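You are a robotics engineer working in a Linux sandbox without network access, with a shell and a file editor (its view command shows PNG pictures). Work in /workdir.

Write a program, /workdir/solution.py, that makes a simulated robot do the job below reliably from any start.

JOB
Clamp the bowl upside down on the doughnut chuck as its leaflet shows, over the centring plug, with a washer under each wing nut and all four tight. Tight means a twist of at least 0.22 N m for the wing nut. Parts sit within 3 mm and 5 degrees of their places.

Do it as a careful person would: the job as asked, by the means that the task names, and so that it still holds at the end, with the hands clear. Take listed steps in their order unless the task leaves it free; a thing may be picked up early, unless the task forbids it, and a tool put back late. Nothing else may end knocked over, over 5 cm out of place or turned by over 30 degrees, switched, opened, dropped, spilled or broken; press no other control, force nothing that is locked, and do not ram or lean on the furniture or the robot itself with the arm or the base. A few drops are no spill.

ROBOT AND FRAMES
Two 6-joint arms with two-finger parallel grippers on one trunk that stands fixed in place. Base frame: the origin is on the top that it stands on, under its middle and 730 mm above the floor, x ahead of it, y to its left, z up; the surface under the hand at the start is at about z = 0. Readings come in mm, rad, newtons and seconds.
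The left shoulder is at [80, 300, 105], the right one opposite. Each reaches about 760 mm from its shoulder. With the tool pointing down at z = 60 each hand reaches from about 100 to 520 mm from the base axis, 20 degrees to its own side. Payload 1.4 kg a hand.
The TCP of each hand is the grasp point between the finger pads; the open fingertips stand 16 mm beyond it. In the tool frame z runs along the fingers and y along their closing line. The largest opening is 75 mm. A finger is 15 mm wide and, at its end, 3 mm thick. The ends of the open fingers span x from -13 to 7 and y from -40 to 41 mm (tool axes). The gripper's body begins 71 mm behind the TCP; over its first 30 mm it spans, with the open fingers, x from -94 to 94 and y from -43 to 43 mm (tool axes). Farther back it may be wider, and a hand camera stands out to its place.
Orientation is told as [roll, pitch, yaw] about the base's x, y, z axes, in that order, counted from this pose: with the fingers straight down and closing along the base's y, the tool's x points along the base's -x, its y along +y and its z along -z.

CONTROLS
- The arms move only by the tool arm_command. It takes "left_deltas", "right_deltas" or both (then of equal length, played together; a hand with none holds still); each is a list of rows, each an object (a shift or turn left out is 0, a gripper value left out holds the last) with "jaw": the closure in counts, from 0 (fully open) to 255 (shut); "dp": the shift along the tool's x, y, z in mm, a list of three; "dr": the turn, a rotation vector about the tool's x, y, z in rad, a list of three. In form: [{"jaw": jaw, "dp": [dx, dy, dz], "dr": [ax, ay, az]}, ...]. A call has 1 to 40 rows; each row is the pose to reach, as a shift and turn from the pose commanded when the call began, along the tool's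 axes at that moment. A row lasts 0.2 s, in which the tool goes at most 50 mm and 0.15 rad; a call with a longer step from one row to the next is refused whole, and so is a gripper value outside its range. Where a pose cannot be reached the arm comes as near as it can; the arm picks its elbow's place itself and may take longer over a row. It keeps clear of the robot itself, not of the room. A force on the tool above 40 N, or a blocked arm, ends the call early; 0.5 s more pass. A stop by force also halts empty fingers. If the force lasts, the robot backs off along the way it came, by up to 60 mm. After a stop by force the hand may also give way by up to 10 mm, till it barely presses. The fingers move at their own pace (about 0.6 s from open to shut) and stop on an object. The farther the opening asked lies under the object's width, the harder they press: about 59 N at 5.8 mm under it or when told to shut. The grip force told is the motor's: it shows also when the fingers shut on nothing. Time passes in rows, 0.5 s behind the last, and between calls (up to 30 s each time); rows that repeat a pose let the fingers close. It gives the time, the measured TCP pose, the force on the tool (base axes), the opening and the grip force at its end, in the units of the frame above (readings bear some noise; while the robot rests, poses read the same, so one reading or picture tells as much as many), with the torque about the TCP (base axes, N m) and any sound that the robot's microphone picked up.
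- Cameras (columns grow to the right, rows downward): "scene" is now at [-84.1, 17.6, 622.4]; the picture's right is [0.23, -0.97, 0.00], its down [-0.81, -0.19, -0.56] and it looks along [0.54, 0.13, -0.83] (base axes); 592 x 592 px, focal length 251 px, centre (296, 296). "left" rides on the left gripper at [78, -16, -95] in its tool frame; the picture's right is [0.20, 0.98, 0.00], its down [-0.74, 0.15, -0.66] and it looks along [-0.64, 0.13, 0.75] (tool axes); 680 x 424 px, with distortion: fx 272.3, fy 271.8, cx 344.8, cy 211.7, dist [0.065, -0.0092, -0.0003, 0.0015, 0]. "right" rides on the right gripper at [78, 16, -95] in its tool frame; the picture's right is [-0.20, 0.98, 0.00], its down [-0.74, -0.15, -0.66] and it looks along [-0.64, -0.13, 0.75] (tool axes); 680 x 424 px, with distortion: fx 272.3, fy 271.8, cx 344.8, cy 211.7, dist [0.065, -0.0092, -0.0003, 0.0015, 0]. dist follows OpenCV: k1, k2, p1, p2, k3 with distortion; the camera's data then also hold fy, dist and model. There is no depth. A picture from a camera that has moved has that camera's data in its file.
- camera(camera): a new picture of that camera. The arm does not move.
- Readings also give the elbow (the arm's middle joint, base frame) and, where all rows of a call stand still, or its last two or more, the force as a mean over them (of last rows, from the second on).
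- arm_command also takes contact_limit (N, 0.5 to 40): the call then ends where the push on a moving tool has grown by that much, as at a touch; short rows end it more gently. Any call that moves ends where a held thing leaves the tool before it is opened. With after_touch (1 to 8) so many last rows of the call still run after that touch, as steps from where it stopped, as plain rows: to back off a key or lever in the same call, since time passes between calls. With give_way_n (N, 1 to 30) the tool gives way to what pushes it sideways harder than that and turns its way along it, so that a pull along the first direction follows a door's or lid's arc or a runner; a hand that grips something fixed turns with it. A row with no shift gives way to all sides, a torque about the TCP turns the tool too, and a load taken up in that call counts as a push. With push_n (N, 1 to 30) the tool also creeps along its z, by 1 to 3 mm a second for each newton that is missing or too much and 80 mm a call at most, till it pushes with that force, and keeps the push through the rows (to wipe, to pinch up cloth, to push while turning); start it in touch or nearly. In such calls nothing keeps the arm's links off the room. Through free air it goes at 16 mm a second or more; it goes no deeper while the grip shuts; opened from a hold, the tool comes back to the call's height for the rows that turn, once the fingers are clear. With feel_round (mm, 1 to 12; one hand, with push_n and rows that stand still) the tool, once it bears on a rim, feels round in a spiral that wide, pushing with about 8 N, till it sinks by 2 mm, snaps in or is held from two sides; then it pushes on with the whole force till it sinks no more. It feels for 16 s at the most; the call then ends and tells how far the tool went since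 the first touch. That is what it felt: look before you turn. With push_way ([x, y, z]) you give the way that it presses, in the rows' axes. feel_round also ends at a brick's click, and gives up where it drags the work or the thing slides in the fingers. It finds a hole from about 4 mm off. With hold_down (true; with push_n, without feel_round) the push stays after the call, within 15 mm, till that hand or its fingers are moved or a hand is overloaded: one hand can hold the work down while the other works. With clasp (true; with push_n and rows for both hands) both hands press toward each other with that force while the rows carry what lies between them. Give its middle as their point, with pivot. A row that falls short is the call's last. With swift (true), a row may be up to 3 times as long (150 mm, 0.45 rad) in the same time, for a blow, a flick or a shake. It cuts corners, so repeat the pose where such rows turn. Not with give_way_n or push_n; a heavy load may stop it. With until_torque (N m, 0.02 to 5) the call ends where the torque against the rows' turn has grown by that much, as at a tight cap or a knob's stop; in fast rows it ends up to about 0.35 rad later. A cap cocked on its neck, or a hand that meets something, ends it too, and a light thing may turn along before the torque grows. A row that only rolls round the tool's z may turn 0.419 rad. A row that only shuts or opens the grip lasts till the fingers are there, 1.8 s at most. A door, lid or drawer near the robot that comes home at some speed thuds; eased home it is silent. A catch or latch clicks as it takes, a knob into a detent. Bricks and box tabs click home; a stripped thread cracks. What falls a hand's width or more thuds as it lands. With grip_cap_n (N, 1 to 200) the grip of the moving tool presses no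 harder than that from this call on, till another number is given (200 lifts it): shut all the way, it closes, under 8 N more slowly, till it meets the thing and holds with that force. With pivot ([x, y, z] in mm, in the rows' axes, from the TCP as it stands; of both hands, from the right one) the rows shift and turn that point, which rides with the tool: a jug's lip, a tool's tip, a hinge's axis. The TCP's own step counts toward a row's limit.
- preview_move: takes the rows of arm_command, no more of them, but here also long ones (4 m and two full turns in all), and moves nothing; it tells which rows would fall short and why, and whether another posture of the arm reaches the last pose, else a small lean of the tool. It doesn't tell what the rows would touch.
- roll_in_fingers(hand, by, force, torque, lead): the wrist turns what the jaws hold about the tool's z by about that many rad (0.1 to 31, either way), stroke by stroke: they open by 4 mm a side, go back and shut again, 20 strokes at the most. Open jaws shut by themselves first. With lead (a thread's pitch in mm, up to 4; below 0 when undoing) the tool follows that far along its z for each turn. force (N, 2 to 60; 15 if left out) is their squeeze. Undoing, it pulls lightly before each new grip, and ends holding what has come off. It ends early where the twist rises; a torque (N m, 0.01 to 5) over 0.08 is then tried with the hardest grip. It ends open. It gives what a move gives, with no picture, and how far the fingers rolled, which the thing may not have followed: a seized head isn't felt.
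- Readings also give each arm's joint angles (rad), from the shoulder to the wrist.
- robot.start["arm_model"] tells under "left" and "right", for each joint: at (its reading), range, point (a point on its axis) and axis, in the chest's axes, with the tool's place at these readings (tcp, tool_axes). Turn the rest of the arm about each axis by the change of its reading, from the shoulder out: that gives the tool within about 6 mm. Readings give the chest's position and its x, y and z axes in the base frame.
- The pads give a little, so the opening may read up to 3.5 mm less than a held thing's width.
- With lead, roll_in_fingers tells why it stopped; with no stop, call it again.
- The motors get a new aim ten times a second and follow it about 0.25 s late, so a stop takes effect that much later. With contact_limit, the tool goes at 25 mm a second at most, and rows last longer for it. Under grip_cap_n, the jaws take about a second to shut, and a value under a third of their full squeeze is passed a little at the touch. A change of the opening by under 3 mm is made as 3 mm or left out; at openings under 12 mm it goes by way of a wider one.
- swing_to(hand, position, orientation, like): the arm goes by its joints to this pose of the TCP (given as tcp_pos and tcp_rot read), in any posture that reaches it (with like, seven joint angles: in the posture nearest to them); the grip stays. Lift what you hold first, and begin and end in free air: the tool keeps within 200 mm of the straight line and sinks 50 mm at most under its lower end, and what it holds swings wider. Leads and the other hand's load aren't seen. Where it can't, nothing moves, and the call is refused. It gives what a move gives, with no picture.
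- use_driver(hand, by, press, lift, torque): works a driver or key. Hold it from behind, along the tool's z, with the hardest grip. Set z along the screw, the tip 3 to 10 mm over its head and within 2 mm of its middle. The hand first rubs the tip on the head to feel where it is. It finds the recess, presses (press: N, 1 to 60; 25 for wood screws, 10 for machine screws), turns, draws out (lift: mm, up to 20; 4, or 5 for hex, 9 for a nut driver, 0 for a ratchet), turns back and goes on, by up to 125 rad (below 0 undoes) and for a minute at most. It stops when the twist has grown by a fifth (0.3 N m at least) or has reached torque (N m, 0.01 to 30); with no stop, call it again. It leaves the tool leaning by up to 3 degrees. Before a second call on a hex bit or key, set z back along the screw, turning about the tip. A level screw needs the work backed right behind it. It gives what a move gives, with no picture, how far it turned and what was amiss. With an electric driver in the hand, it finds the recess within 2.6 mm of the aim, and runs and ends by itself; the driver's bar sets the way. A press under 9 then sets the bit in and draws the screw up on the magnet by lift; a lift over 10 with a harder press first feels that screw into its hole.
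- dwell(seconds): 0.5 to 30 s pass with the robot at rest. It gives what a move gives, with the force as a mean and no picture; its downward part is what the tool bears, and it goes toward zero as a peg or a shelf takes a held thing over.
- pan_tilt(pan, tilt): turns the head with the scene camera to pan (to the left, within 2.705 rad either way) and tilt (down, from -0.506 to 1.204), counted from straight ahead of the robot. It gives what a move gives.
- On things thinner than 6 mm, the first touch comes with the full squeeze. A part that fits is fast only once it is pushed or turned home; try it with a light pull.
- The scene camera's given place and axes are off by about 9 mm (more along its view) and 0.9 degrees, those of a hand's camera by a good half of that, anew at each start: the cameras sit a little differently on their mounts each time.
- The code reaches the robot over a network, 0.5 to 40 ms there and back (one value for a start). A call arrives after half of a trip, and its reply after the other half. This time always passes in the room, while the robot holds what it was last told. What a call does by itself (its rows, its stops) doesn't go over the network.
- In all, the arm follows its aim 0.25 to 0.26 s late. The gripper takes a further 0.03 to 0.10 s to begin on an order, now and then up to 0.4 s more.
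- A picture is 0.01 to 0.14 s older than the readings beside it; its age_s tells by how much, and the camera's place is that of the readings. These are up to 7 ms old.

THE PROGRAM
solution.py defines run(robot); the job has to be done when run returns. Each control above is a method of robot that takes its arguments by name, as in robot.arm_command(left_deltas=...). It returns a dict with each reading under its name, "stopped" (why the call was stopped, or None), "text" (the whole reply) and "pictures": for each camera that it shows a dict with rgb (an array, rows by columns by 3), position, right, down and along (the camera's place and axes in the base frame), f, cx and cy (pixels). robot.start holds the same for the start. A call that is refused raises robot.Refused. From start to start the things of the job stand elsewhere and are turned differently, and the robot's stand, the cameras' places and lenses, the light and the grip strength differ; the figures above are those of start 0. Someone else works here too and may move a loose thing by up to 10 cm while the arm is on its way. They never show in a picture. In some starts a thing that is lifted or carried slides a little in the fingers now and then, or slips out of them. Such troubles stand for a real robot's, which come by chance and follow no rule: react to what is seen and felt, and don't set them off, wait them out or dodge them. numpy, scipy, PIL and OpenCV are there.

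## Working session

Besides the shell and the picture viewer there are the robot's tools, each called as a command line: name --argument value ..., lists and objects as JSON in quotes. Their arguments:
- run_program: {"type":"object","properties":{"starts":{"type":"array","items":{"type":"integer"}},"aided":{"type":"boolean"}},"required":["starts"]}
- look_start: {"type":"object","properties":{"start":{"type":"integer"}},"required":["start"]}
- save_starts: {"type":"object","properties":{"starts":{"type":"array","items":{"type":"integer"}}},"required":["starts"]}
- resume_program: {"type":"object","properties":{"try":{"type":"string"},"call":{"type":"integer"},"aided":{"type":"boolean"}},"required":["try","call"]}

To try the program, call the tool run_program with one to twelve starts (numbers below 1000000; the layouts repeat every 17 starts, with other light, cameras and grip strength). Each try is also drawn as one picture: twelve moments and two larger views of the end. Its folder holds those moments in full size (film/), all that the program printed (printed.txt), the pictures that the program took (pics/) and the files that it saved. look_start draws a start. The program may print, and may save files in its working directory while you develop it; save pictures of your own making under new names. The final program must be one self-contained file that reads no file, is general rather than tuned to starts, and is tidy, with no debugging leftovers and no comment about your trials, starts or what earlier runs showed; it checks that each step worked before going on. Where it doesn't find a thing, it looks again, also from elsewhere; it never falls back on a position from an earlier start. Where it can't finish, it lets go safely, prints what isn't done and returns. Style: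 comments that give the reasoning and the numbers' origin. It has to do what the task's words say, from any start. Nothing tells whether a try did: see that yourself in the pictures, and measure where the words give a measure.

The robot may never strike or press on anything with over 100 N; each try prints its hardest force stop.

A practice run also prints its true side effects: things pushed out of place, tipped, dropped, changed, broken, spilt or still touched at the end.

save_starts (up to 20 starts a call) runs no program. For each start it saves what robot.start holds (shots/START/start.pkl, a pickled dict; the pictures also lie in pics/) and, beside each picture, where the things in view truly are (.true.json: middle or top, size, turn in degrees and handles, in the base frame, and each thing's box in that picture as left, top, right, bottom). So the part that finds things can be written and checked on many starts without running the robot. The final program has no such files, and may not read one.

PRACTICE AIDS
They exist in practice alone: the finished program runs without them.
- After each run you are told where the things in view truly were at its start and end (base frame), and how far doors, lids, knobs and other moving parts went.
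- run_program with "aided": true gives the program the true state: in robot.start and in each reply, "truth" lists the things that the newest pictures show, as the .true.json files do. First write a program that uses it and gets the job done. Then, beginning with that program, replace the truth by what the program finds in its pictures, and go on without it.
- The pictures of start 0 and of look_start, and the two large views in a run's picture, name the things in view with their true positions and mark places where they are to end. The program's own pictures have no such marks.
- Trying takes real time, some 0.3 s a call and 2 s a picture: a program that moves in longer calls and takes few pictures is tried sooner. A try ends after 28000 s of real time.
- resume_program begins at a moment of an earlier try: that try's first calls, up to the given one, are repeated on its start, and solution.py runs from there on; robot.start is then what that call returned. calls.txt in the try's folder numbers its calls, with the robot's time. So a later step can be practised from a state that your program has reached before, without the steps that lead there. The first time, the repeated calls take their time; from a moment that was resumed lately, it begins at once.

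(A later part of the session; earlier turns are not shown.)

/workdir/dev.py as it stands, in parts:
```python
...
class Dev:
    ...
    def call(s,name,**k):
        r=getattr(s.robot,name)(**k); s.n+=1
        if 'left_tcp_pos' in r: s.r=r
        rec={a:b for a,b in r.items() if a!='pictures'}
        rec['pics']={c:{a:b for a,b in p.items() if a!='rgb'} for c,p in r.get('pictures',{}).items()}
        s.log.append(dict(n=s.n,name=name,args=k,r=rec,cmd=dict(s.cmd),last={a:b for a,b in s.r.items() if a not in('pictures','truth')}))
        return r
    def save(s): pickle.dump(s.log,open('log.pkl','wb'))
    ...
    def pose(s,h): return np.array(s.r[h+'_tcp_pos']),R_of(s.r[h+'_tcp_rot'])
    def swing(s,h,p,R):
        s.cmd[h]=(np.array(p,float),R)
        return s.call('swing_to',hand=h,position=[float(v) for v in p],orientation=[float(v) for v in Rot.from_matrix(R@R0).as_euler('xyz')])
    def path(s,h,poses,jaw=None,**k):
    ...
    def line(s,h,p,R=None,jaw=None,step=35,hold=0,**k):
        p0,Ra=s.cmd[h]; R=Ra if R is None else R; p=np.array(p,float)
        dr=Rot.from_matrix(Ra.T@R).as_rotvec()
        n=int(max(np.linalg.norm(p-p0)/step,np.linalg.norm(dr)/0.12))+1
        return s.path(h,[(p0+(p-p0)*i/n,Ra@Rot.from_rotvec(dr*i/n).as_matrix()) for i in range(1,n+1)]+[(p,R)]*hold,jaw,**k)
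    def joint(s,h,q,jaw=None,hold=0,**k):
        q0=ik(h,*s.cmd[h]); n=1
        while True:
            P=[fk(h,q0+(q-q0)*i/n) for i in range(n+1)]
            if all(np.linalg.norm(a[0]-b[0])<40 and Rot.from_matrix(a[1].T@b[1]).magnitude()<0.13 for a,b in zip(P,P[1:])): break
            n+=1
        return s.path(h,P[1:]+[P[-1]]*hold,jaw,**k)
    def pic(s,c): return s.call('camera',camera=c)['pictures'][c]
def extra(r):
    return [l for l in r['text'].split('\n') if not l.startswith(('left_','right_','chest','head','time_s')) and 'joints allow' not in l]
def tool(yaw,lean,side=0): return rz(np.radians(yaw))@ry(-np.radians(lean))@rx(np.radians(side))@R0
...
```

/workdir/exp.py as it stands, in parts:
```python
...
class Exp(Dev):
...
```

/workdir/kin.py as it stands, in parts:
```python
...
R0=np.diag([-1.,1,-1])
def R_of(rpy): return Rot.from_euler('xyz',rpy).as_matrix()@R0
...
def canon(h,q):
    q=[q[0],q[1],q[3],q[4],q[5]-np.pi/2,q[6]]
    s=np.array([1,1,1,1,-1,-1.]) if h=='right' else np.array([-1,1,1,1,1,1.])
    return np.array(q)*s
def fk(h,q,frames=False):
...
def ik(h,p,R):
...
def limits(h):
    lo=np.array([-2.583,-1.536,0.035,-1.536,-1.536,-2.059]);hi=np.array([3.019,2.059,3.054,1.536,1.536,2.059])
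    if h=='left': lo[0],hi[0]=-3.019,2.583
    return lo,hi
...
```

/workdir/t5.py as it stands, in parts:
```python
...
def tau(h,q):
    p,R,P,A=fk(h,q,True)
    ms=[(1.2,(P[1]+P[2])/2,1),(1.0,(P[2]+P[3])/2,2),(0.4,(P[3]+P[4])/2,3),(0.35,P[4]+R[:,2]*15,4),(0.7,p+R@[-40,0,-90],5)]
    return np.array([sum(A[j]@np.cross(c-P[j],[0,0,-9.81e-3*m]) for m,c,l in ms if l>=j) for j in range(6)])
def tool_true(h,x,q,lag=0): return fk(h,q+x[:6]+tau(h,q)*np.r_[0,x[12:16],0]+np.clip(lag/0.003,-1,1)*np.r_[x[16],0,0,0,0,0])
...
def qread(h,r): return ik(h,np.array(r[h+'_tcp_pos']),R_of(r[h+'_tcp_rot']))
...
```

View /workdir/start0/pics/000_scene.png

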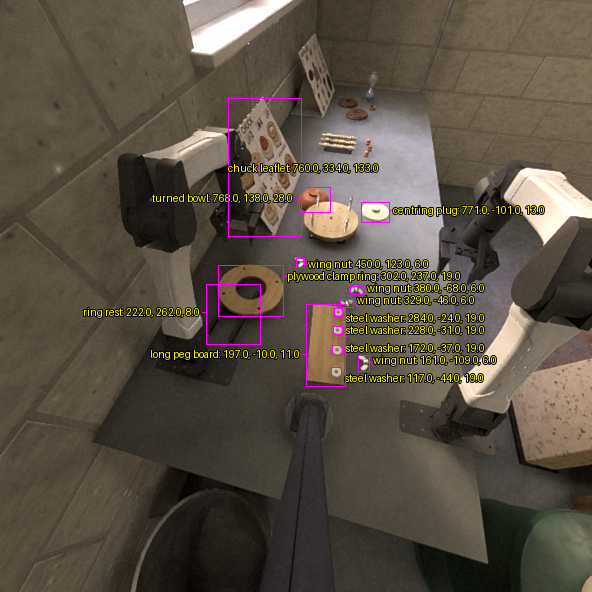

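```bash
cd /workdir && cat > /tmp/a.py <<'E'
import sys; sys.path.insert(0,'/workdir')
from exp import *
L=pickle.load(open('runs/006_start3/log.pkl','rb'))
h='left';pq=None;pc=None
for e in L[:36]:
    if e['name']=='camera': continue
    q=qread(h,e['last']);c=ik(h,*e['cmd'][h])
    if pq is not None: print(e['n'],e['name'][:5],len(e['args'].get('left_deltas',[])),'t%.1f'%e['last']['time_s'],'dc',(c-pc)*1e3,'dq',(q-pq)*1e3,'lag',(c-q)*1e3)
    pq,pc=q,c
print(L[5]['r']['text'])
E
python3 /tmp/a.py | sed 's/  */ /g'; cat runs/006_start3/calls.txt | head -20
```

```text
2 swing 0 t2.1 dc [ -23.54 -334.41 356.02 -302.23 13.28 20.47] dq [ -18.23 -326.79 346.59 -298.73 9.67 15.38] lag [-4.02 -7.65 9.46 -3.52 3.6 5.8 ]
3 arm_c 3 t3.4 dc [-124.71 346.78 -160.73 88.73 -24.11 35.22] dq [-119.34 319.5 -137.79 84.45 -18.88 33.2 ] lag [ -9.39 19.63 -13.48 0.77 -1.63 7.82]
4 arm_c 1 t4.1 dc [ -4.31 19.32 48.1 -52.17 8.13 -2.35] dq [ -1.74 26.01 28.63 -47.51 1.62 -2.26] lag [-11.96 12.95 5.99 -3.9 4.87 7.74]
5 arm_c 1 t4.8 dc [ -2.92 -17.93 7.72 -10.4 2.2 -2.32] dq [-8.06 -0.68 3.03 -4.09 5.07 3.06] lag [ -6.82 -4.3 10.68 -10.21 2. 2.36]
6 arm_c 1 t5.6 dc [12.35 -0.94 5.3 -7.13 -6.86 -0.71] dq [ 5.4 1.39 9.98 -14.49 -1.83 0.6 ] lag [ 0.13 -6.63 6. -2.86 -3.03 1.05]
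7 arm_c 1 t6.3 dc [ -2.92 -2.05 -12.69 10.32 0.91 -0.31] dq [-2.42 -2.89 2.02 1.87 -0.06 0.42] lag [-0.37 -5.78 -8.7 5.59 -2.06 0.32]
8 arm_c 1 t7.1 dc [ 3.52 1.73 -4.3 2.96 0.62 -0.1 ] dq [ 1.98 1.65 -1.25 1.6 -0.11 -0.98] lag [ 1.16 -5.7 -11.76 6.95 -1.33 1.2 ]
9 arm_c 1 t7.8 dc [-0.35 -1.06 -3.3 1.68 0.4 -0.36] dq [ -0. 0.71 -12.18 8.47 0.18 0. ] lag [ 0.81 -7.48 -2.88 0.17 -1.11 0.84]
10 arm_c 1 t8.5 dc [-0.24 -1.63 13.32 -8.26 0.33 -0.25] dq [ 0.41 -0.67 1.33 -7.64 0.41 -0.41] lag [ 0.16 -8.43 9.11 -0.45 -1.19 1. ]
11 arm_c 1 t9.3 dc [-2.93 -1.09 5.38 4.47 0.36 -0.3 ] dq [-3. -2.1 11.26 -0.19 -0.54 2. ] lag [ 0.23 -7.42 3.23 4.21 -0.29 -1.3 ]
13 arm_c 1 t10.1 dc [ 2.62 34.82 51.83 -79.99 -0.3 -3.38] dq [ 0.4 14.12 52.3 -73.41 0.42 -0.4 ] lag [ 2.46 13.27 2.75 -2.37 -1. -4.29]
14 arm_c 1 t10.8 dc [ 1.31 5.02 -10.95 8.27 0.3 1.29] dq [ 2.13 6.11 0.44 0.45 -0.41 -1.13] lag [ 1.64 12.18 -8.64 5.46 -0.3 -1.87]
15 arm_c 1 t11.5 dc [-0.49 -3.65 -4.55 2.55 0.09 0.56] dq [ 0.12 -0.13 -4.36 4.49 0. -0.12] lag [ 1.03 8.66 -8.83 3.52 -0.21 -1.19]
16 arm_c 1 t12.3 dc [-0.31 -2.6 -1.06 -7.56 0.06 0.36] dq [-1.24 1.86 -2.76 -1.1 0.11 1.25] lag [ 1.97 4.2 -7.14 -2.94 -0.25 -2.08]
18 arm_c 7 t15.3 dc [0. 0. 0. 0. 0. 0.] dq [ 1.35 0.01 -2.15 -4.83 0.42 -1.34] lag [ 0.62 4.19 -4.98 1.89 -0.67 -0.74]
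19 arm_c 2 t16.2 dc [ -1.61 -54.44 -159.57 210.53 -0.78 -0.81] dq [ -3.39 -39.02 -156.4 210.38 -0.9 1.38] lag [ 2.4 -11.22 -8.15 2.04 -0.55 -2.93]
21 arm_c 8 t18.4 dc [-619.37 125.18 -87.06 -36.41 0.33 397.45] dq [-614.18 94.86 -72.58 -45.65 -4.42 389.23] lag [ -2.79 19.09 -22.63 11.28 4.19 5.28]
22 arm_c 2 t19.3 dc [ 4.48 24.61 113.36 -121.97 2.65 -10.17] dq [ 1.35 35.29 84.27 -106.56 1.56 -4.39] lag [ 0.35 8.42 6.46 -4.13 5.28 -0.5 ]
23 arm_c 1 t20.1 dc [-0.1 1.9 0.82 -1.32 2.17 0.15] dq [ 0.72 -0.94 1.71 -1.69 0.42 1.28] lag [-0.47 11.26 5.57 -3.76 7.03 -1.64]
24 arm_c 1 t20.8 dc [-2.21 2.66 -1.67 1.13 1.83 0.49] dq [-2.13 0.96 -0.33 2.04 0.94 0.11] lag [-0.56 12.97 4.23 -4.67 7.92 -1.26]
25 arm_c 1 t21.5 dc [ 3.57 1.89 -1.27 -1.6 -2.38 0.38] dq [ 0.86 0.85 -1.35 0.51 0.01 -0.86] lag [ 2.16 14.01 4.31 -6.78 5.54 -0.02]
26 arm_c 1 t22.3 dc [-0.65 1.21 0.79 -2.01 -1.66 0.01] dq [ 0.76 -1.31 1.89 -2.36 -1.38 1.26] lag [ 0.76 16.53 3.21 -6.42 5.26 -1.27]
27 arm_c 1 t23.0 dc [-0.23 2.26 -7.93 1.93 2.18 0.38] dq [-2.68 2.91 -5.65 4.49 1.37 0.67] lag [ 3.21 15.88 0.92 -8.99 6.07 -1.56]
28 arm_c 1 t23.8 dc [ 1.87 -4.76 6.87 -3.71 -1.82 0.47] dq [ 2.67 -1.39 2.61 -2.08 -1.8 -0.66] lag [ 2.41 12.5 5.19 -10.62 6.05 -0.43]
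29 arm_c 1 t24.5 dc [-0.72 1.04 1.71 -2.05 2.53 0.13] dq [ 1.04 0.03 -0.06 0.03 0.01 -1.04] lag [ 0.65 13.5 6.95 -12.71 8.57 0.74]
30 arm_c 1 t25.2 dc [-3.75 1.01 1.75 -2.08 2.52 -0.22] dq [-2.8 -0.19 0.3 -0.12 -0.01 0.8 ] lag [ -0.3 14.7 8.41 -14.66 11.09 -0.28]
31 arm_c 4 t27.6 dc [0. 0. 0. 0. 0. 0.] dq [ 1.25 0.72 -2. 4.91 -1.71 -1.26] lag [ -1.55 13.99 10.4 -19.57 12.81 0.98]
32 arm_c 3 t28.8 dc [ 1.8 -53.73 -221.47 258.61 -5.02 1.5 ] dq [ 0.96 -30.75 -211.07 247.55 5.04 -1.01] lag [-0.71 -8.99 0.01 -8.51 2.75 3.49]
34 arm_c 9 t31.2 dc [ 699.24 -650.22 635.43 -156.06 17.09 -356.55] dq [ 689.69 -648.76 621.24 -156.43 31.93 -344.05] lag [ 8.84 -10.45 14.2 -8.14 -12.09 -9.01]
35 arm_c 0 t33.3 dc [0. 0. 0. 0. 0. 0.] dq [ 0.51 -0.04 0.43 -0.36 0.25 1.47] lag [ 8.33 -10.41 13.77 -7.78 -12.34 -10.48]
36 arm_c 0 t34.5 dc [0. 0. 0. 0. 0. 0.] dq [-0.03 -0.38 0.34 0.04 0. 0.03] lag [ 8.36 -10.03 13.43 -7.82 -12.34 -10.51]
time_s: 5.6
left_tcp_pos: [393.0, 245.1, 45.4]
left_tcp_rot: [-0.009, 0.009, -0.092]
left_wrist_force: [-0.6, 0.0, 0.5]
left_moment: [0.01, 0.02, 0.0]
left_gripper_width: 51.9
left_finger_force: 0.1
left_joint angles: [0.152, 0.461, 0.0, 1.576, 1.114, 1.562, 0.059]
left_elbow: [196.0, 279.1, 341.9]
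right_tcp_pos: [299.6, -329.9, 160.1]
right_tcp_rot: [-0.003, -0.251, -0.005]
right_wrist_force: [1.5, -0.1, 1.9]
right_moment: [-0.04, 0.04, 0.01]
right_gripper_width: 75.0
right_finger_force: 0.1
right_joint angles: [-0.12, -0.171, 0.0, 1.827, 1.236, 1.546, -0.112]
right_elbow: [34.9, -297.0, 365.0]
left joints allow a turn about the tool's z of: [2.094, -2.094]
chest position: [0.1, 0.0, 105.1]
chest axes: [[1.0, 0.0, 0.0], [0.0, 1.0, 0.0], [0.0, 0.0, 1.0]]
head pan, tilt: [-0.143, 1.002]
1 1.2 s swing_to
2 2.1 s swing_to
3 3.4 s arm_command
4 4.1 s arm_command
5 4.8 s arm_command
6 5.6 s arm_command
7 6.3 s arm_command
8 7.1 s arm_command
9 7.8 s arm_command
10 8.5 s arm_command
11 9.3 s arm_command
12 9.3 s camera
13 10.1 s arm_command
14 10.8 s arm_command
15 11.5 s arm_command
16 12.3 s arm_command
17 12.3 s camera
18 15.3 s arm_command
19 16.2 s arm_command
20 16.2 s camera
```

```bash
cd /workdir && cat > solution.py <<'E'
import sys; sys.path.insert(0,'/workdir')
from exp import *
def run(robot):
    d=Exp(robot); h='right'
    d.swing('right',[330,-250,140],tool(10,10))
    q=ik(h,*d.cmd[h])
    for i in range(6): d.joint(h,q)
    d.call('dwell',seconds=5)
    d.joint(h,q,hold=20)
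    sg=np.array([1,1,-1,1,1,1])
    for i in range(25): q=q+sg*0.0015; d.joint(h,q)
    for i in range(4): d.joint(h,q)
    for i in range(35): q=q-sg*0.0015; d.joint(h,q)
    for i in range(4): d.joint(h,q)
    for k in range(12):
        s=sg*(1 if k%4<2 else -1)
        d.path(h,[fk(h,q+s*0.003*(i+1)) for i in range(12)]); q=q+s*0.036; d.joint(h,q)
    for k in range(8):
        s=sg*(1 if k%2 else -1)
        d.path(h,[fk(h,q+s*0.03*(i+1)) for i in range(3)]); q=q+s*0.09; d.joint(h,q)
    d.save()
E
cat > /tmp/a.py <<'E'
import sys; sys.path.insert(0,'/workdir')
from exp import *
np.set_printoptions(precision=1,suppress=True,linewidth=170)
L=pickle.load(open(sys.argv[1]+'/log.pkl','rb'))
h=sys.argv[2];pq=None;pc=None
for e in L:
    if e['name']=='camera': continue
    q=qread(h,e['last']);c=ik(h,*e['cmd'][h])
    if pq is not None: print(e['n'],len(e['args'].get(h+'_deltas',[])),'dc %.1f'%((c-pc)[0]*1e3),'dq',(q-pq)*1e3,'lag',(c-q)*1e3)
    pq,pc=q,c
E
```

```text
(no output)
```

run_program --starts '[3]' --aided true

```text
start 3: the program ran to its end; ended at 125 s after 117 calls; force stops 0; side effects: none; picture: runs/007_start3/film.png
truly, at the start (base frame, mm): centring plug middle [198.0, -36.0, 13.0], turned -139.0 degrees; turned bowl middle [306.0, -425.0, 28.0], turned -10.0 degrees; plywood clamp ring middle [603.0, 261.0, 17.0], turned -151.0 degrees; steel washer middle [314.0, 321.0, 19.0], turned -95.0 degrees; steel washer middle [310.0, 265.0, 19.0], turned -95.0 degrees; steel washer middle [305.0, 210.0, 19.0], turned -95.0 degrees; steel washer middle [300.0, 154.0, 19.0], turned -95.0 degrees; wing nut middle [217.0, 177.0, 6.0], turned 155.0 degrees; wing nut middle [503.0, 81.0, 6.0], turned -175.0 degrees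; wing nut middle [356.0, 335.0, 14.0], turned 65.0 degrees; wing nut middle [394.0, 245.0, 10.0], turned -97.0 degrees; long peg board middle [331.0, 235.0, 11.0], turned -95.0 degrees; chuck leaflet middle [608.0, -266.0, 133.0], turned -91.0 degrees; ring rest middle [584.0, 328.0, 8.0], turned -121.0 degrees; turned spindle middle [413.0, -700.0, 21.0], turned -90.0 degrees; acorn finial middle [267.0, -686.0, 13.0], turned -90.0 degrees
truly, at the end (base frame, mm): centring plug middle [198.0, -36.0, 13.0], turned -139.0 degrees; turned bowl middle [306.0, -425.0, 28.0], turned -10.0 degrees; plywood clamp ring middle [603.0, 261.0, 17.0], turned -151.0 degrees; steel washer middle [314.0, 321.0, 19.0], turned -95.0 degrees; steel washer middle [310.0, 265.0, 19.0], turned -95.0 degrees; steel washer middle [305.0, 210.0, 19.0], turned -95.0 degrees; steel washer middle [300.0, 154.0, 19.0], turned -95.0 degrees; wing nut middle [217.0, 177.0, 6.0], turned 155.0 degrees; wing nut middle [503.0, 81.0, 6.0], turned -175.0 degrees; wing nut middle [356.0, 335.0, 14.0], turned 65.0 degrees; wing nut middle [394.0, 245.0, 10.0], turned -97.0 degrees; long peg board middle [331.0, 235.0, 11.0], turned -95.0 degrees; ring rest middle [584.0, 328.0, 8.0], turned -121.0 degrees; chuck leaflet middle [608.0, -266.0, 133.0], turned -91.0 degrees
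```

```bash
cd /workdir && python3 /tmp/a.py runs/007_start3 right | sed 's/  */ /g'
```

```text
2 1 dc 0.0 dq [ 0.3 -0.3 0.3 -0. -0.4 -2.3] lag [ 1.5 -5.8 5.1 -0.8 -3.7 2. ]
3 1 dc 0.0 dq [ 0.2 -0.4 0.4 -0. 0.3 1.8] lag [ 1.3 -5.4 4.7 -0.8 -4. 0.2]
4 1 dc 0.0 dq [0. 0. 0. 0. 0. 0.] lag [ 1.3 -5.4 4.7 -0.8 -4. 0.2]
5 1 dc 0.0 dq [0. 0. 0. 0. 0. 0.] lag [ 1.3 -5.4 4.7 -0.8 -4. 0.2]
6 1 dc 0.0 dq [ 0. -0. 0.4 -0.4 0. 0. ] lag [ 1.3 -5.4 4.3 -0.4 -4. 0.2]
7 1 dc 0.0 dq [ 0.1 -0.4 0.4 -0. -0. -0.1] lag [ 1.2 -5. 3.9 -0.4 -4. 0.3]
8 0 dc 0.0 dq [ 0.1 1.5 -1.1 1.6 0. -0.1] lag [ 1.2 -6.5 5. -2. -4. 0.3]
9 21 dc 0.0 dq [ 0.4 -0.3 1.2 -0.8 -0.1 -0.4] lag [ 0.8 -6.1 3.8 -1.2 -3.9 0.7]
10 1 dc 1.5 dq [ 1.9 -0.5 1.7 -1.2 0. 0.1] lag [ 0.4 -4.2 0.7 1.5 -2.4 2.2]
11 1 dc 1.5 dq [-0.8 -0. -0.4 0.4 1.6 3.7] lag [ 2.6 -2.6 -0.5 2.6 -2.6 -0. ]
12 1 dc 1.5 dq [ 0.1 -0.4 0.4 -0. -0. -0.1] lag [ 4.1 -0.8 -2.4 4.1 -1. 1.5]
13 1 dc 1.5 dq [ 1.5 0.3 -0.3 0. 0.1 0.5] lag [ 4.1 0.5 -3.6 5.6 0.4 2.5]
14 1 dc 1.5 dq [ 1.1 1.7 -1.7 2. -0.2 -1.1] lag [ 4.5 0.3 -3.4 5.1 2. 5. ]
15 1 dc 1.5 dq [ 5. -1. 1. 2.9 -1. 0. ] lag [ 1. 2.7 -5.9 3.6 4.5 6.5]
16 1 dc 1.5 dq [ 1.8 0.9 -0.9 0. 1. 0.2] lag [ 0.7 3.4 -6.5 5.1 5. 7.9]
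17 1 dc 1.5 dq [-0.9 1.5 -2.6 6.1 4.6 3.8] lag [ 3.1 3.4 -5.4 0.5 1.8 5.6]
18 1 dc 1.5 dq [ 1.5 -0.1 0.1 0. 0.1 0.5] lag [ 3. 4.9 -6.9 2. 3.3 6.6]
19 1 dc 1.5 dq [0. 0. 0. 0. 0. 0.] lag [ 4.5 6.4 -8.4 3.5 4.8 8.1]
20 1 dc 1.5 dq [ 7.3 1.8 -1.8 1.1 -1.4 3.7] lag [-1.2 6.1 -8.1 3.9 7.7 5.9]
21 1 dc 1.5 dq [ 0.7 0.4 1.7 0.9 4.7 -1.6] lag [ -0.4 7.3 -11.3 4.5 4.4 9. ]
22 1 dc 1.5 dq [-0.4 0.7 -0.7 0.1 0.4 2.3] lag [ 1.5 8.1 -12.1 5.9 5.6 8.2]
23 1 dc 1.5 dq [ 1.8 4.8 -2.8 5.1 0.8 5.1] lag [ 1.2 4.8 -10.8 2.4 6.3 4.6]
24 1 dc 1.5 dq [-0.1 0.4 -0.4 0. 0. 0.1] lag [ 2.7 5.9 -11.9 3.9 7.8 6. ]
25 1 dc 1.5 dq [ 4.9 -0.4 0.1 0.4 -0.1 -0.9] lag [ -0.7 7.8 -13.4 5. 9.4 8.4]
26 1 dc 1.5 dq [-1. 5.3 -7.4 4.2 6.6 4. ] lag [ 1.9 4. -7.6 2.3 4.4 5.9]
27 1 dc 1.5 dq [ 0.5 0.1 -0.1 0. 0.2 1.5] lag [ 2.9 5.4 -9. 3.8 5.6 5.9]
28 1 dc 1.5 dq [ 3.4 0.3 -1.3 6.1 -0.4 4.6] lag [ 1. 6.7 -9.2 -0.8 7.6 2.8]
29 1 dc 1.5 dq [-0.5 0.1 -3.4 -0.6 4.3 1.5] lag [ 3. 8.1 -7.3 1.3 4.8 2.9]
30 1 dc 1.5 dq [ 3.5 -0.8 1.2 -0.4 -0.1 -0.5] lag [ 1. 10.3 -10. 3.2 6.3 4.9]
31 1 dc 1.5 dq [-1.6 5.5 -8.4 5.1 5.5 3.6] lag [ 4.1 6.3 -3.1 -0.4 2.4 2.8]
32 1 dc 1.5 dq [ 3.1 4. -1.3 2.2 -0.1 -0.1] lag [ 2.4 3.7 -3.3 -1.1 4. 4.4]
33 1 dc 1.5 dq [ 0.2 0.1 -0.5 0.3 -0.3 -2.2] lag [ 3.7 5.2 -4.4 0.1 5.8 8.1]
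34 1 dc 1.5 dq [ 0.8 0.2 -0.2 0. 0.2 1.2] lag [ 4.4 6.5 -5.6 1.5 7.1 8.4]
35 1 dc 0.0 dq [ 0.3 0.1 -0.1 -0. -0. -0.3] lag [ 4.1 6.4 -5.6 1.6 7.2 8.8]
36 1 dc 0.0 dq [0. 0. 0. 0. 0. 0.] lag [ 4.1 6.4 -5.6 1.6 7.2 8.8]
37 1 dc 0.0 dq [0. 0. 0. 0. 0. 0.] lag [ 4.1 6.4 -5.6 1.6 7.2 8.8]
38 1 dc 0.0 dq [0. 0. 0. 0. 0. 0.] lag [ 4.1 6.4 -5.6 1.6 7.2 8.8]
39 1 dc -1.5 dq [ 0.3 0.1 -0.5 0.4 -0. -0.3] lag [ 2.3 4.8 -3.6 -0.3 5.7 7.6]
40 1 dc -1.5 dq [-0.7 0.2 -0.2 0. 0.1 0.7] lag [ 1.5 3.1 -1.8 -1.9 4.1 5.4]
41 1 dc -1.5 dq [ 0.3 0.1 -0.1 -0. -0. -0.3] lag [-0.3 1.5 -0.2 -3.4 2.7 4.2]
42 1 dc -1.5 dq [-2.9 0.1 -0.1 0. 0.1 0.9] lag [ 1.1 -0.1 1.3 -4.9 1. 1.8]
43 1 dc -1.5 dq [-2.1 0.8 -1.2 1.4 0.1 1.1] lag [ 1.7 -2.4 4.1 -7.8 -0.6 -0.8]
44 1 dc -1.5 dq [ 1.5 -2. 7.5 -9.5 -2. -0.5] lag [-1.2 -1.9 -1.9 0.2 -0.1 -1.9]
45 1 dc -1.5 dq [0. 0. 0. 0. 0. 0.] lag [-2.7 -3.4 -0.4 -1.3 -1.6 -3.4]
46 1 dc -1.5 dq [-3.5 -2. 0.5 -0.4 1.1 0.5] lag [-0.7 -2.8 0.6 -2.4 -4.2 -5.4]
47 1 dc -1.5 dq [-5.2 -0.9 0.8 -2. -0.9 0.2] lag [ 3. -3.4 1.2 -1.9 -4.8 -7.1]
48 1 dc -1.5 dq [-1.3 -1.1 -0.4 0.5 -0.4 -2.7] lag [ 2.8 -3.8 3.2 -3.9 -5.9 -5.9]
49 1 dc -1.5 dq [ 0.3 0.4 -0. -0.4 -0. -0.3] lag [ 1. -5.7 4.7 -5. -7.4 -7.1]
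50 1 dc -1.5 dq [ 1.1 -0.1 0.1 -0.1 -5.2 -1.1] lag [-1.6 -7.1 6.1 -6.5 -3.7 -7.5]
51 1 dc -1.5 dq [ 0.5 -0.3 0.3 -0.1 -0.5 -3.5] lag [-3.6 -8.3 7.4 -7.9 -4.7 -5.5]
52 1 dc -1.5 dq [-2.6 -3.1 6. -5. 1.1 -6.3] lag [-2.6 -6.7 2.9 -4.4 -7.3 -0.7]
53 1 dc -1.5 dq [-1.9 0.3 -0.4 0. -0. -0.1] lag [-2.1 -8.6 4.7 -5.9 -8.8 -2.1]
54 1 dc -1.5 dq [-1.5 0.5 -0.9 0.4 0.1 0.5] lag [ -2.1 -10.5 7.1 -7.8 -10.4 -4.2]
55 1 dc -1.5 dq [-0.8 -4.5 1.3 -0.9 -9.1 -1.2] lag [-2.8 -7.5 7.3 -8.4 -2.7 -4.5]
56 1 dc -1.5 dq [ 1. -0.8 2.8 -2. -1.2 -1. ] lag [-5.3 -8.2 6. -7.9 -3.1 -4.9]
57 1 dc -1.5 dq [-4.6 -0.8 2. -3.2 0.9 -0.4] lag [-2.3 -8.9 5.5 -6.2 -5.5 -6. ]
58 1 dc -1.5 dq [ 0.3 0.1 -0.5 0.4 -0.1 -0.3] lag [ -4.1 -10.5 7.5 -8.1 -7. -7.2]
59 1 dc -1.5 dq [-0.7 -9.6 8.2 -6.6 -3.3 -8.2] lag [-4.8 -2.3 0.8 -3. -5.2 -0.5]
60 1 dc -1.5 dq [-1.9 0.1 -1. -1.2 -0. -0.1] lag [-4.5 -4. 3.2 -3.3 -6.6 -1.9]
61 1 dc -1.5 dq [-3.9 0.8 2.9 0.4 0.2 0.9] lag [-2.1 -6.2 1.9 -5.2 -8.3 -4.3]
62 1 dc -1.5 dq [-0. -0.6 0.6 -1. -7.3 -2. ] lag [-3.6 -7.1 2.8 -5.7 -2.5 -3.8]
63 1 dc -1.5 dq [-0.1 -0. 0. -0. -0.3 -1.9] lag [-5. -8.6 4.3 -7.2 -3.7 -3.4]
64 1 dc -1.5 dq [-1.8 -4.9 4.1 -7.2 0.9 -0.2] lag [-4.7 -5.2 1.7 -1.5 -6.1 -4.7]
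65 1 dc -1.5 dq [-2.8 0.4 -0.4 -0. 0.3 -4.2] lag [-3.4 -7.1 3.6 -3. -7.9 -2.1]
66 1 dc -1.5 dq [-2.8 -0.9 -0.3 1.2 -0. -0.2] lag [-2.1 -7.7 5.4 -5.6 -9.3 -3.4]
67 1 dc -1.5 dq [ 1.3 -0.5 1.7 -1.1 -7.4 -2.2] lag [-4.9 -8.7 5.1 -6. -3.5 -2.7]
68 1 dc -1.5 dq [-2.3 0.1 -0.2 -0. 2.1 0.3] lag [ -4. -10.3 6.8 -7.5 -7. -4.5]
69 1 dc -1.5 dq [-0.1 -5. 3. -7. -2.4 -1.8] lag [-5.4 -6.8 5.2 -2. -6.1 -4.1]
70 1 dc -1.5 dq [-0.5 -0.5 1.4 -0.7 -6.2 -6.4] lag [-6.4 -7.8 5.4 -2.8 -1.4 0.7]
71 1 dc -1.5 dq [-0.3 -0.1 0.1 -0. 0.1 0.3] lag [-7.5 -9.2 6.8 -4.3 -3. -1.1]
72 1 dc -1.5 dq [-5.1 -3.5 4. -3.5 1.8 -0.8] lag [-3.9 -7.2 4.3 -2.3 -6.3 -1.8]
73 1 dc -1.5 dq [-4.5 2. -1.6 0.6 0.6 3.4] lag [ -0.9 -10.7 7.5 -4.4 -8.4 -6.7]
74 1 dc 0.0 dq [ 0.4 0.8 -0.9 1.1 -2.4 -2.3] lag [ -1.3 -11.5 8.3 -5.5 -6. -4.3]
75 1 dc 0.0 dq [0. 0. 0. 0. 0. 0.] lag [ -1.3 -11.5 8.3 -5.5 -6. -4.3]
76 1 dc 0.0 dq [0. 0. 0. 0. 0. 0.] lag [ -1.3 -11.5 8.3 -5.5 -6. -4.3]
77 1 dc 0.0 dq [0. 0. 0. 0. 0. 0.] lag [ -1.3 -11.5 8.3 -5.5 -6. -4.3]
78 12 dc 36.0 dq [ 30.3 20.5 -21.5 26.9 24.5 25.4] lag [ 4.4 3.9 -6.2 3.7 5.5 6.3]
79 1 dc 0.0 dq [0. 0. 0. 0. 0. 0.] lag [ 4.4 3.9 -6.2 3.7 5.5 6.3]
80 12 dc 36.0 dq [ 38.1 30.7 -29.3 33.4 33.2 36.7] lag [ 2.4 9.2 -12.9 6.3 8.3 5.6]
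81 1 dc 0.0 dq [-0.1 0.4 -0.8 0.4 0. 0.1] lag [ 2.4 8.8 -12.1 5.8 8.3 5.5]
82 12 dc -36.0 dq [-28.7 -12.3 12.1 -22.3 -21.7 -25.2] lag [ -4.9 -14.9 11.8 -7.9 -6. -5.3]
83 1 dc 0.0 dq [-1.9 -0. 0.1 -0. -0. -0.1] lag [ -3. -14.9 11.8 -7.9 -6. -5.1]
84 12 dc -36.0 dq [-35.1 -37. 32.8 -35.9 -41.5 -39.4] lag [ -4. -13.8 15. -8. -0.5 -1.7]
85 1 dc 0.0 dq [ 0.4 -0.3 0.3 0. -0.1 -0.4] lag [ -4.4 -13.5 14.7 -8. -0.4 -1.3]
86 12 dc 36.0 dq [ 33. 15.3 -12.6 23.1 27.1 28.5] lag [-1.4 7.2 -8.7 4.9 8.5 6.1]
87 1 dc 0.0 dq [-0.5 0.2 -0.2 0. 2.1 0.5] lag [-0.9 7. -8.6 4.9 6.4 5.7]
88 12 dc 36.0 dq [ 32.5 35.4 -33.6 35.3 36.4 38.3] lag [ 2.6 7.7 -10.9 5.6 6. 3.4]
89 1 dc 0.0 dq [ 0.2 0.5 -0.5 0. -0. -0.2] lag [ 2.3 7.2 -10.4 5.6 6.1 3.6]
90 12 dc -36.0 dq [-30.5 -14.3 14.1 -24.6 -22.2 -29.4] lag [ -3.2 -14.5 11.4 -5.9 -7.7 -3. ]
91 1 dc 0.0 dq [-0.3 -0.4 0.5 -0. 0. 0.3] lag [ -3. -14.1 11. -5.8 -7.8 -3.2]
92 12 dc -36.0 dq [-29.9 -40.8 39.8 -35.1 -42.8 -40.5] lag [-9. -9.2 7.2 -6.8 -1. 1.3]
93 1 dc 0.0 dq [-1.2 -0. 0. -0.1 2.2 1.1] lag [-7.9 -9.2 7.1 -6.7 -3.2 0.2]
94 12 dc 36.0 dq [ 24.9 21.6 -21.7 25. 28.9 33.6] lag [ 3.2 5.2 -7.1 4.2 3.9 2.6]
95 1 dc 0.0 dq [ 0.3 0.4 -0.5 0. -0. -0.3] lag [ 3. 4.8 -6.7 4.2 4. 2.8]
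96 12 dc 36.0 dq [ 32. 36.2 -36.4 34.1 33. 34.8] lag [ 7. 4.6 -6.3 6.1 7. 4. ]
97 1 dc 0.0 dq [ 0.2 0.1 -0.1 0.1 0.2 1.8] lag [ 6.8 4.5 -6.2 6. 6.8 2.2]
98 12 dc -36.0 dq [-25.8 -20.5 18.9 -20.9 -22.5 -24.2] lag [ -3.4 -11. 10.9 -9. -6.7 -9.7]
99 1 dc 0.0 dq [ 0.1 -0.4 0.4 -0. -0. -0.1] lag [ -3.5 -10.6 10.5 -9. -6.7 -9.6]
100 12 dc -36.0 dq [-35.5 -37.6 38.5 -41.1 -40.3 -43.9] lag [-4. -9. 8.1 -3.9 -2.4 -1.7]
101 1 dc 0.0 dq [-0.2 -1.3 2.9 -1.6 0. 0.2] lag [-3.8 -7.7 5.2 -2.3 -2.5 -1.9]
102 3 dc -90.0 dq [-96.2 -86.3 83.1 -82.4 -83.4 -83.4] lag [ 2.4 -11.4 12.1 -9.9 -9. -8.4]
103 1 dc 0.0 dq [ 0.4 0. -0. 0. -0.1 -0.4] lag [ 2. -11.4 12.1 -9.9 -8.9 -8.1]
104 3 dc 90.0 dq [ 87.8 71.7 -73.9 79. 78.2 78. ] lag [ 4.2 6.9 -4. 1.1 2.9 3.9]
105 1 dc 0.0 dq [-0.4 0.3 -0.3 -0. 0.1 0.4] lag [ 4.6 6.6 -3.7 1.1 2.8 3.5]
106 3 dc -90.0 dq [-78. -80.5 82.9 -84.5 -81.7 -84.4] lag [-7.4 -2.9 3.4 -4.4 -5.5 -2. ]
107 1 dc 0.0 dq [-0.7 -0.1 0.5 -0.5 0.2 0.7] lag [-6.7 -2.8 2.9 -4. -5.7 -2.8]
108 3 dc 90.0 dq [ 76.6 80.6 -75.4 74.9 81.8 85.8] lag [ 6.7 6.6 -11.6 11.1 2.4 1.5]
109 1 dc 0.0 dq [ 0.5 -0.4 0. 0.4 -2.1 -0.5] lag [ 6.2 7. -11.7 10.7 4.5 2. ]
110 3 dc -90.0 dq [-77.8 -71.9 65.4 -67.6 -81.3 -82.9] lag [ -6. -11.1 12.9 -11.7 -4.1 -5.1]
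111 1 dc 0.0 dq [-1.9 1.5 -2.2 0.7 -0. -0.1] lag [ -4. -12.6 15.1 -12.4 -4.1 -5.1]
112 3 dc 90.0 dq [ 75.3 72.8 -65.7 72.8 82.7 89.3] lag [10.7 4.6 -9.2 4.7 3.2 -4.4]
113 1 dc 0.0 dq [ 0.7 0.1 -0.5 0.4 -0.1 -0.7] lag [10. 4.5 -8.7 4.3 3.3 -3.7]
114 3 dc -90.0 dq [-82.2 -79.2 76.6 -82.7 -74.8 -80.5] lag [ 2.2 -6.3 4.8 -3. -11.9 -13.2]
115 1 dc 0.0 dq [ 0.2 -0.5 1.3 -0.4 -2.6 -2.1] lag [ 2. -5.8 3.4 -2.6 -9.3 -11.1]
116 3 dc 90.0 dq [ 84.3 77.2 -72.5 74.4 75.9 75.5] lag [ 7.7 7. -14. 13. 4.8 3.4]
117 1 dc 0.0 dq [-0. 1.9 -1.9 2. 0.1 0. ] lag [ 7.8 5.2 -12.2 11. 4.8 3.4]
```

```bash
cd /workdir && cat > /tmp/b.py <<'E'
import sys; sys.path.insert(0,'/workdir')
from exp import *
np.set_printoptions(precision=2,suppress=True,linewidth=170)
L=pickle.load(open('runs/007_start3/log.pkl','rb'))
h='right'
E=[]
for e in L:
    r=e['last'];qj=canon(h,r[h+'_joint angles']);p,R=fk(h,qj)
    d=np.array(r[h+'_tcp_pos'])-p;dr=Rot.from_matrix(R_of(r[h+'_tcp_rot'])@R.T).as_rotvec()*1e3;E.append(np.r_[d,dr,(qread(h,r)-qj)*1e3])
    if e['n']<34: print(e['n'],r[h+'_tcp_pos'],r[h+'_tcp_rot'],np.degrees(qj),d,dr)
print(np.mean(E,0),np.std(E,0))
E
python3 /tmp/b.py | sed 's/  */ /g'
```

```text
1 [331.2, -249.6, 139.8] [0.004, -0.173, 0.173] [10.43 1.32 99.01 69.79 0.1 -0.52] [ 0.1 -0.2 0.04] [ 0.69 -0.32 0.24]
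2 [331.1, -249.5, 139.8] [0.004, -0.173, 0.171] [10.43 1.32 99.01 69.79 0.1 -0.52] [-0. -0.1 0.04] [ 0.69 -0.32 -1.76]
3 [331.0, -249.5, 139.8] [0.004, -0.173, 0.173] [10.43 1.32 99.01 69.79 0.1 -0.52] [-0.1 -0.1 0.04] [ 0.69 -0.32 0.24]
4 [331.0, -249.5, 139.8] [0.004, -0.173, 0.173] [10.43 1.32 99.01 69.79 0.1 -0.52] [-0.1 -0.1 0.04] [ 0.69 -0.32 0.24]
5 [331.0, -249.5, 139.8] [0.004, -0.173, 0.173] [10.43 1.32 99.01 69.79 0.1 -0.52] [-0.1 -0.1 0.04] [ 0.69 -0.32 0.24]
6 [331.0, -249.5, 139.7] [0.004, -0.173, 0.173] [10.43 1.32 99.01 69.79 0.1 -0.52] [-0.1 -0.1 -0.06] [ 0.69 -0.32 0.24]
7 [330.9, -249.5, 139.7] [0.004, -0.173, 0.173] [10.43 1.32 99.01 69.79 0.1 -0.52] [-0.2 -0.1 -0.06] [ 0.69 -0.32 0.24]
8 [330.8, -249.5, 139.6] [0.004, -0.171, 0.173] [10.43 1.32 99.01 69.79 0.1 -0.52] [-0.3 -0.1 -0.16] [0.35 1.65 0.24]
9 [330.7, -249.4, 139.4] [0.004, -0.171, 0.173] [10.43 1.32 99.12 69.79 0.1 -0.52] [0.05 0.08 0.14] [ 0.71 -0.31 0.24]
10 [330.5, -248.9, 139.1] [0.004, -0.171, 0.175] [10.49 1.32 99.12 69.79 0.1 -0.57] [-0.09 0.27 -0.16] [ 0.54 -0.35 2.23]
11 [330.5, -249.0, 139.2] [0.005, -0.171, 0.178] [10.49 1.32 99.12 69.79 0.22 -0.29] [-0.07 0.06 -0.06] [ 0.41 -0.36 0.13]
12 [330.4, -249.0, 139.2] [0.005, -0.171, 0.178] [10.49 1.32 99.12 69.79 0.22 -0.29] [-0.17 0.06 -0.06] [ 0.41 -0.36 0.13]
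13 [330.4, -248.6, 139.2] [0.005, -0.171, 0.18] [10.6 1.32 99.12 69.79 0.22 -0.29] [-0.07 -0.08 -0.06] [ 0.41 -0.36 0.13]
14 [330.3, -248.3, 139.2] [0.005, -0.169, 0.18] [10.6 1.32 99.12 69.79 0.22 -0.29] [-0.17 0.22 -0.06] [0.05 1.61 0.13]
15 [329.1, -247.3, 139.2] [0.004, -0.166, 0.185] [10.89 1.32 99.12 70.02 0.22 -0.29] [-0.15 0.05 -0.08] [-0.72 0.45 -0.04]
16 [329.2, -246.6, 139.2] [0.005, -0.166, 0.187] [11.12 1.32 99.12 70.02 0.22 -0.29] [ 0.17 -0.32 -0.08] [ 0.24 0.63 -1.87]
17 [328.3, -246.4, 139.5] [0.009, -0.161, 0.19] [11. 1.49 98.89 70.42 0.5 -0.11] [-0.03 -0.14 -0.04] [-0.04 -0.44 0.01]
18 [328.2, -246.0, 139.5] [0.009, -0.161, 0.192] [11.12 1.49 98.89 70.42 0.39 -0.11] [-0.09 0.05 -0.04] [ 1.9 -0.06 0.33]
19 [328.2, -246.0, 139.5] [0.009, -0.161, 0.192] [11.12 1.49 98.89 70.42 0.39 -0.11] [-0.09 0.05 -0.04] [ 1.9 -0.06 0.33]
20 [328.1, -244.4, 139.5] [0.007, -0.16, 0.203] [11.52 1.49 98.89 70.42 0.39 -0. ] [ 0.18 -0.14 -0.04] [0.08 0.62 2.03]
21 [327.3, -243.5, 139.0] [0.012, -0.157, 0.202] [11.52 1.6 98.89 70.47 0.79 0.11] [-0.23 -0.26 -0.05] [-1.56 0.31 -1.26]
22 [327.5, -243.6, 139.0] [0.012, -0.157, 0.204] [11.52 1.6 98.78 70.47 0.79 0.17] [-0.49 -0.41 -0.54] [-1.8 2.32 -0.25]
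23 [327.0, -243.3, 138.5] [0.012, -0.15, 0.211] [11.57 1.89 98.78 70.7 0.79 0.52] [-0.2 0.04 0.21] [-0.56 0.61 -0.17]
24 [327.1, -243.3, 138.5] [0.012, -0.15, 0.211] [11.57 1.89 98.78 70.7 0.79 0.52] [-0.1 0.04 0.21] [-0.56 0.61 -0.17]
25 [326.7, -242.0, 138.6] [0.012, -0.15, 0.215] [11.8 1.89 98.72 70.82 0.79 0.52] [-0.02 0.33 0.05] [-0.36 -0.38 -0.17]
26 [327.4, -241.2, 139.1] [0.018, -0.148, 0.218] [11.8 2.12 98.38 70.99 1.08 0.69] [0.06 0.28 0.07] [0.79 1. 0.02]
27 [327.4, -241.1, 139.1] [0.018, -0.148, 0.22] [11.8 2.12 98.38 70.99 1.08 0.69] [0.06 0.38 0.07] [0.79 1. 2.02]
28 [326.1, -240.7, 139.4] [0.017, -0.143, 0.228] [11.97 2.18 98.32 71.39 1.19 1.09] [0.35 0.25 0.31] [-0.81 -1.25 -0.34]
29 [326.9, -240.0, 140.2] [0.021, -0.147, 0.229] [11.97 2.29 97.98 71.39 1.42 1.09] [-0.12 0. 0.15] [-0.75 -1.16 0.65]
30 [326.5, -239.1, 140.1] [0.021, -0.147, 0.232] [12.2 2.29 97.98 71.39 1.31 0.97] [-0.33 0.08 0.06] [ 0.91 -0.85 1.92]
31 [327.3, -238.6, 140.8] [0.026, -0.145, 0.234] [12.09 2.52 97.57 71.62 1.71 1.32] [-0.21 0.07 0.02] [-0.48 0.13 -0.3 ]
32 [327.0, -237.8, 140.1] [0.026, -0.14, 0.237] [12.32 2.81 97.52 71.79 1.71 1.32] [ 0.05 -0.13 0.32] [-0.17 -1.85 -1.3 ]
33 [327.0, -237.7, 140.2] [0.026, -0.14, 0.235] [12.32 2.81 97.52 71.79 1.71 1.32] [ 0.05 -0.03 0.42] [-0.17 -1.85 -3.3 ]
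[-0.02 0.01 0.04 0.06 0.01 -0.19 0.01 -0.04 -0.11 0.14 0.03 -0.21] [0.2 0.21 0.23 0.87 1.2 1.21 0.82 0.98 1.08 0.91 0.97 1.04]
```

```bash
cd /workdir
cat > exp.py <<'E'
from dev import *
from t5 import tool_true,cam_true,tau
np.set_printoptions(precision=2,suppress=True,linewidth=170)
CAL=pickle.load(open('/workdir/cal3.pkl','rb'))
BAND=np.array([3,6,7,4.5,4.5,4.5])*1e-3
def jaw(w): return int(np.clip(round(255*(1-w/75)),0,255))
def jac(h,q,pt=None):
    p,R,P,A=fk(h,q,True);p=p if pt is None else p+R@pt
    return np.vstack([np.cross(A,p-P).T,A.T])
def qread(h,r):
    q=canon(h,r[h+'_joint angles']);p,R=fk(h,q);W=np.r_[[1/0.04]*3,[1/6e-4]*3]
    e=np.r_[r[h+'_tcp_pos']-p,Rot.from_matrix(R_of(r[h+'_tcp_rot'])@R.T).as_rotvec()]*W;J=jac(h,q)*W[:,None]
    return q+np.linalg.solve(J.T@J+np.eye(6)/8e-4**2,J.T@e)
class Exp(Dev):
    def __init__(s,robot,resume=None):
        Dev.__init__(s,robot)
        if resume:
            s.log=pickle.load(open(f'/workdir/runs/{resume[0]}/log.pkl','rb'))[:resume[1]];s.cmd=dict(s.log[-1]['cmd']);s.r=s.log[-1]['last'];s.n=resume[1]
    def qr(s,h): return qread(h,s.r)
    def true(s,h):
        q=s.qr(h);p,R=tool_true(h,CAL[h],q,ik(h,*s.cmd[h])-q);return p-CAL[h][17:20],R
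    def qfor(s,h,p,R):
        qt=ik(h,np.array(p)+CAL[h][17:20],R);x=CAL[h]
        q=qt-x[:6]-tau(h,qt)*np.r_[0,x[12:16],0];lo,hi=limits(h)
        assert min((q-lo).min(),(hi-q).min())>0.01,(p,q)
        return q
    def path(s,h,poses,jaw=None,**k):
        r=Dev.path(s,h,poses,jaw,**k)
        if r['stopped']: s.cmd[h]=s.pose(h);s.log[-1]['cmd']=dict(s.cmd)
        return r
    def go(s,h,p,R,straight=False,step=30,**k):
        q=s.qfor(h,p,R);d=q-s.qr(h);qc=q+BAND*np.clip(d/0.006,-1,1)
        if straight: return s.line(h,*fk(h,qc),step=step,**k)
        return s.joint(h,qc,**k)
    def settle(s,h,p,R,tol=0.5,ztol=1,n=14,v=True):
        qt=s.qfor(h,p,R);pt,Rt=fk(h,qt);hist=[];W=np.r_[1/tol,1/tol,1/ztol,[1/0.015]*3];push=np.zeros(6)
        import itertools
        for i in range(n+1):
            q=s.qr(h);a,b=fk(h,q);e=np.r_[pt-a,Rot.from_matrix(Rt@b.T).as_rotvec()]*W;hist.append(np.linalg.norm(e[:3]))
            if (np.linalg.norm(e[:3])<1 and np.linalg.norm(e[3:])<1.5) or i==n: break
            J=jac(h,q)*W[:,None];best=None
            for m in itertools.product((0,1),repeat=6):
                m=np.array(m,bool)
                if not m.any(): continue
                d=np.zeros(6);d[m]=np.linalg.lstsq(J[:,m],e,rcond=None)[0]
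                d=np.sign(d)*np.maximum(np.abs(d),0.0035)
                c=((e-J@d)**2).sum()+(J[:,m]**2).sum()*0.0015**2
                if best is None or c<best[0]: best=(c,d)
            d=best[1];push=np.where(d*push>0,push,0)
            s.joint(h,q+d+np.sign(d)*BAND*0.8+push)
            moved=np.abs(s.qr(h)-q)>0.002;push=np.where(moved|(d==0),0,push+np.sign(d)*0.002)
        if v: print('settle',np.array(hist).round(1))
    def grip(s,h,w,cap=None,hold=3):
        k={'grip_cap_n':cap} if cap else {}
        r=s.line(h,s.cmd[h][0],jaw=jaw(w),hold=hold,**k);print('grip',w,r[h+'_gripper_width'],r[h+'_finger_force'],extra(r))
    def st(s,h,tag=''):
        p,R=s.true(h);print(s.n,tag,p,np.degrees(Rot.from_matrix(R@R0).as_euler('xyz')),'F',s.r[h+'_wrist_force'],'M',s.r[h+'_moment'],'w',s.r[h+'_gripper_width'],extra(s.r))
    def see(s,name,cam,near=None,rad=60):
        r=s.call('camera',camera=cam)
        T=[(t['centre'],t['yaw'],t['tilt']) for t in r.get('truth',[]) if name in t['name'] and (near is None or np.hypot(*(np.array(t['centre'])-near)[:2])<rad)]
        print('   ',name,T);return T
E
cat > solution.py <<'E'
import sys; sys.path.insert(0,'/workdir')
from exp import *
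def run(robot):
    d=Exp(robot,('006_start3',34)); z=9+16.3; R=tool(-20,0)
    try:
        h='right'; d.go(h,[280,-100,130],tool(10,10),jaw=jaw(52)); d.go(h,[308,30,70],R); d.go(h,[308,30,45],R); d.settle(h,[308,30,45],R); d.pic(h)
        d.go(h,[308,30,z],R); d.settle(h,[308,30,z],R); d.grip(h,0,cap=20,hold=6); d.st(h)
        d.go(h,[308,30,70],R); d.go(h,[280,10,140],tool(0,5)); d.see('nut',h,d.true(h)[0]); d.st(h)
        S=np.array([355.1-56.57,-135.5+56.57,102]); R=tool(43+90,0)
        d.go(h,S+[0,0,z+12],R); d.settle(h,S+[0,0,z+8],R); d.see('nut',h,S); d.go(h,S+[0,0,z+2],R); d.settle(h,S+[0,0,z+2],R); d.see('nut',h,S); d.st(h)
    finally: d.save()
E
```

```text
(no output)
```

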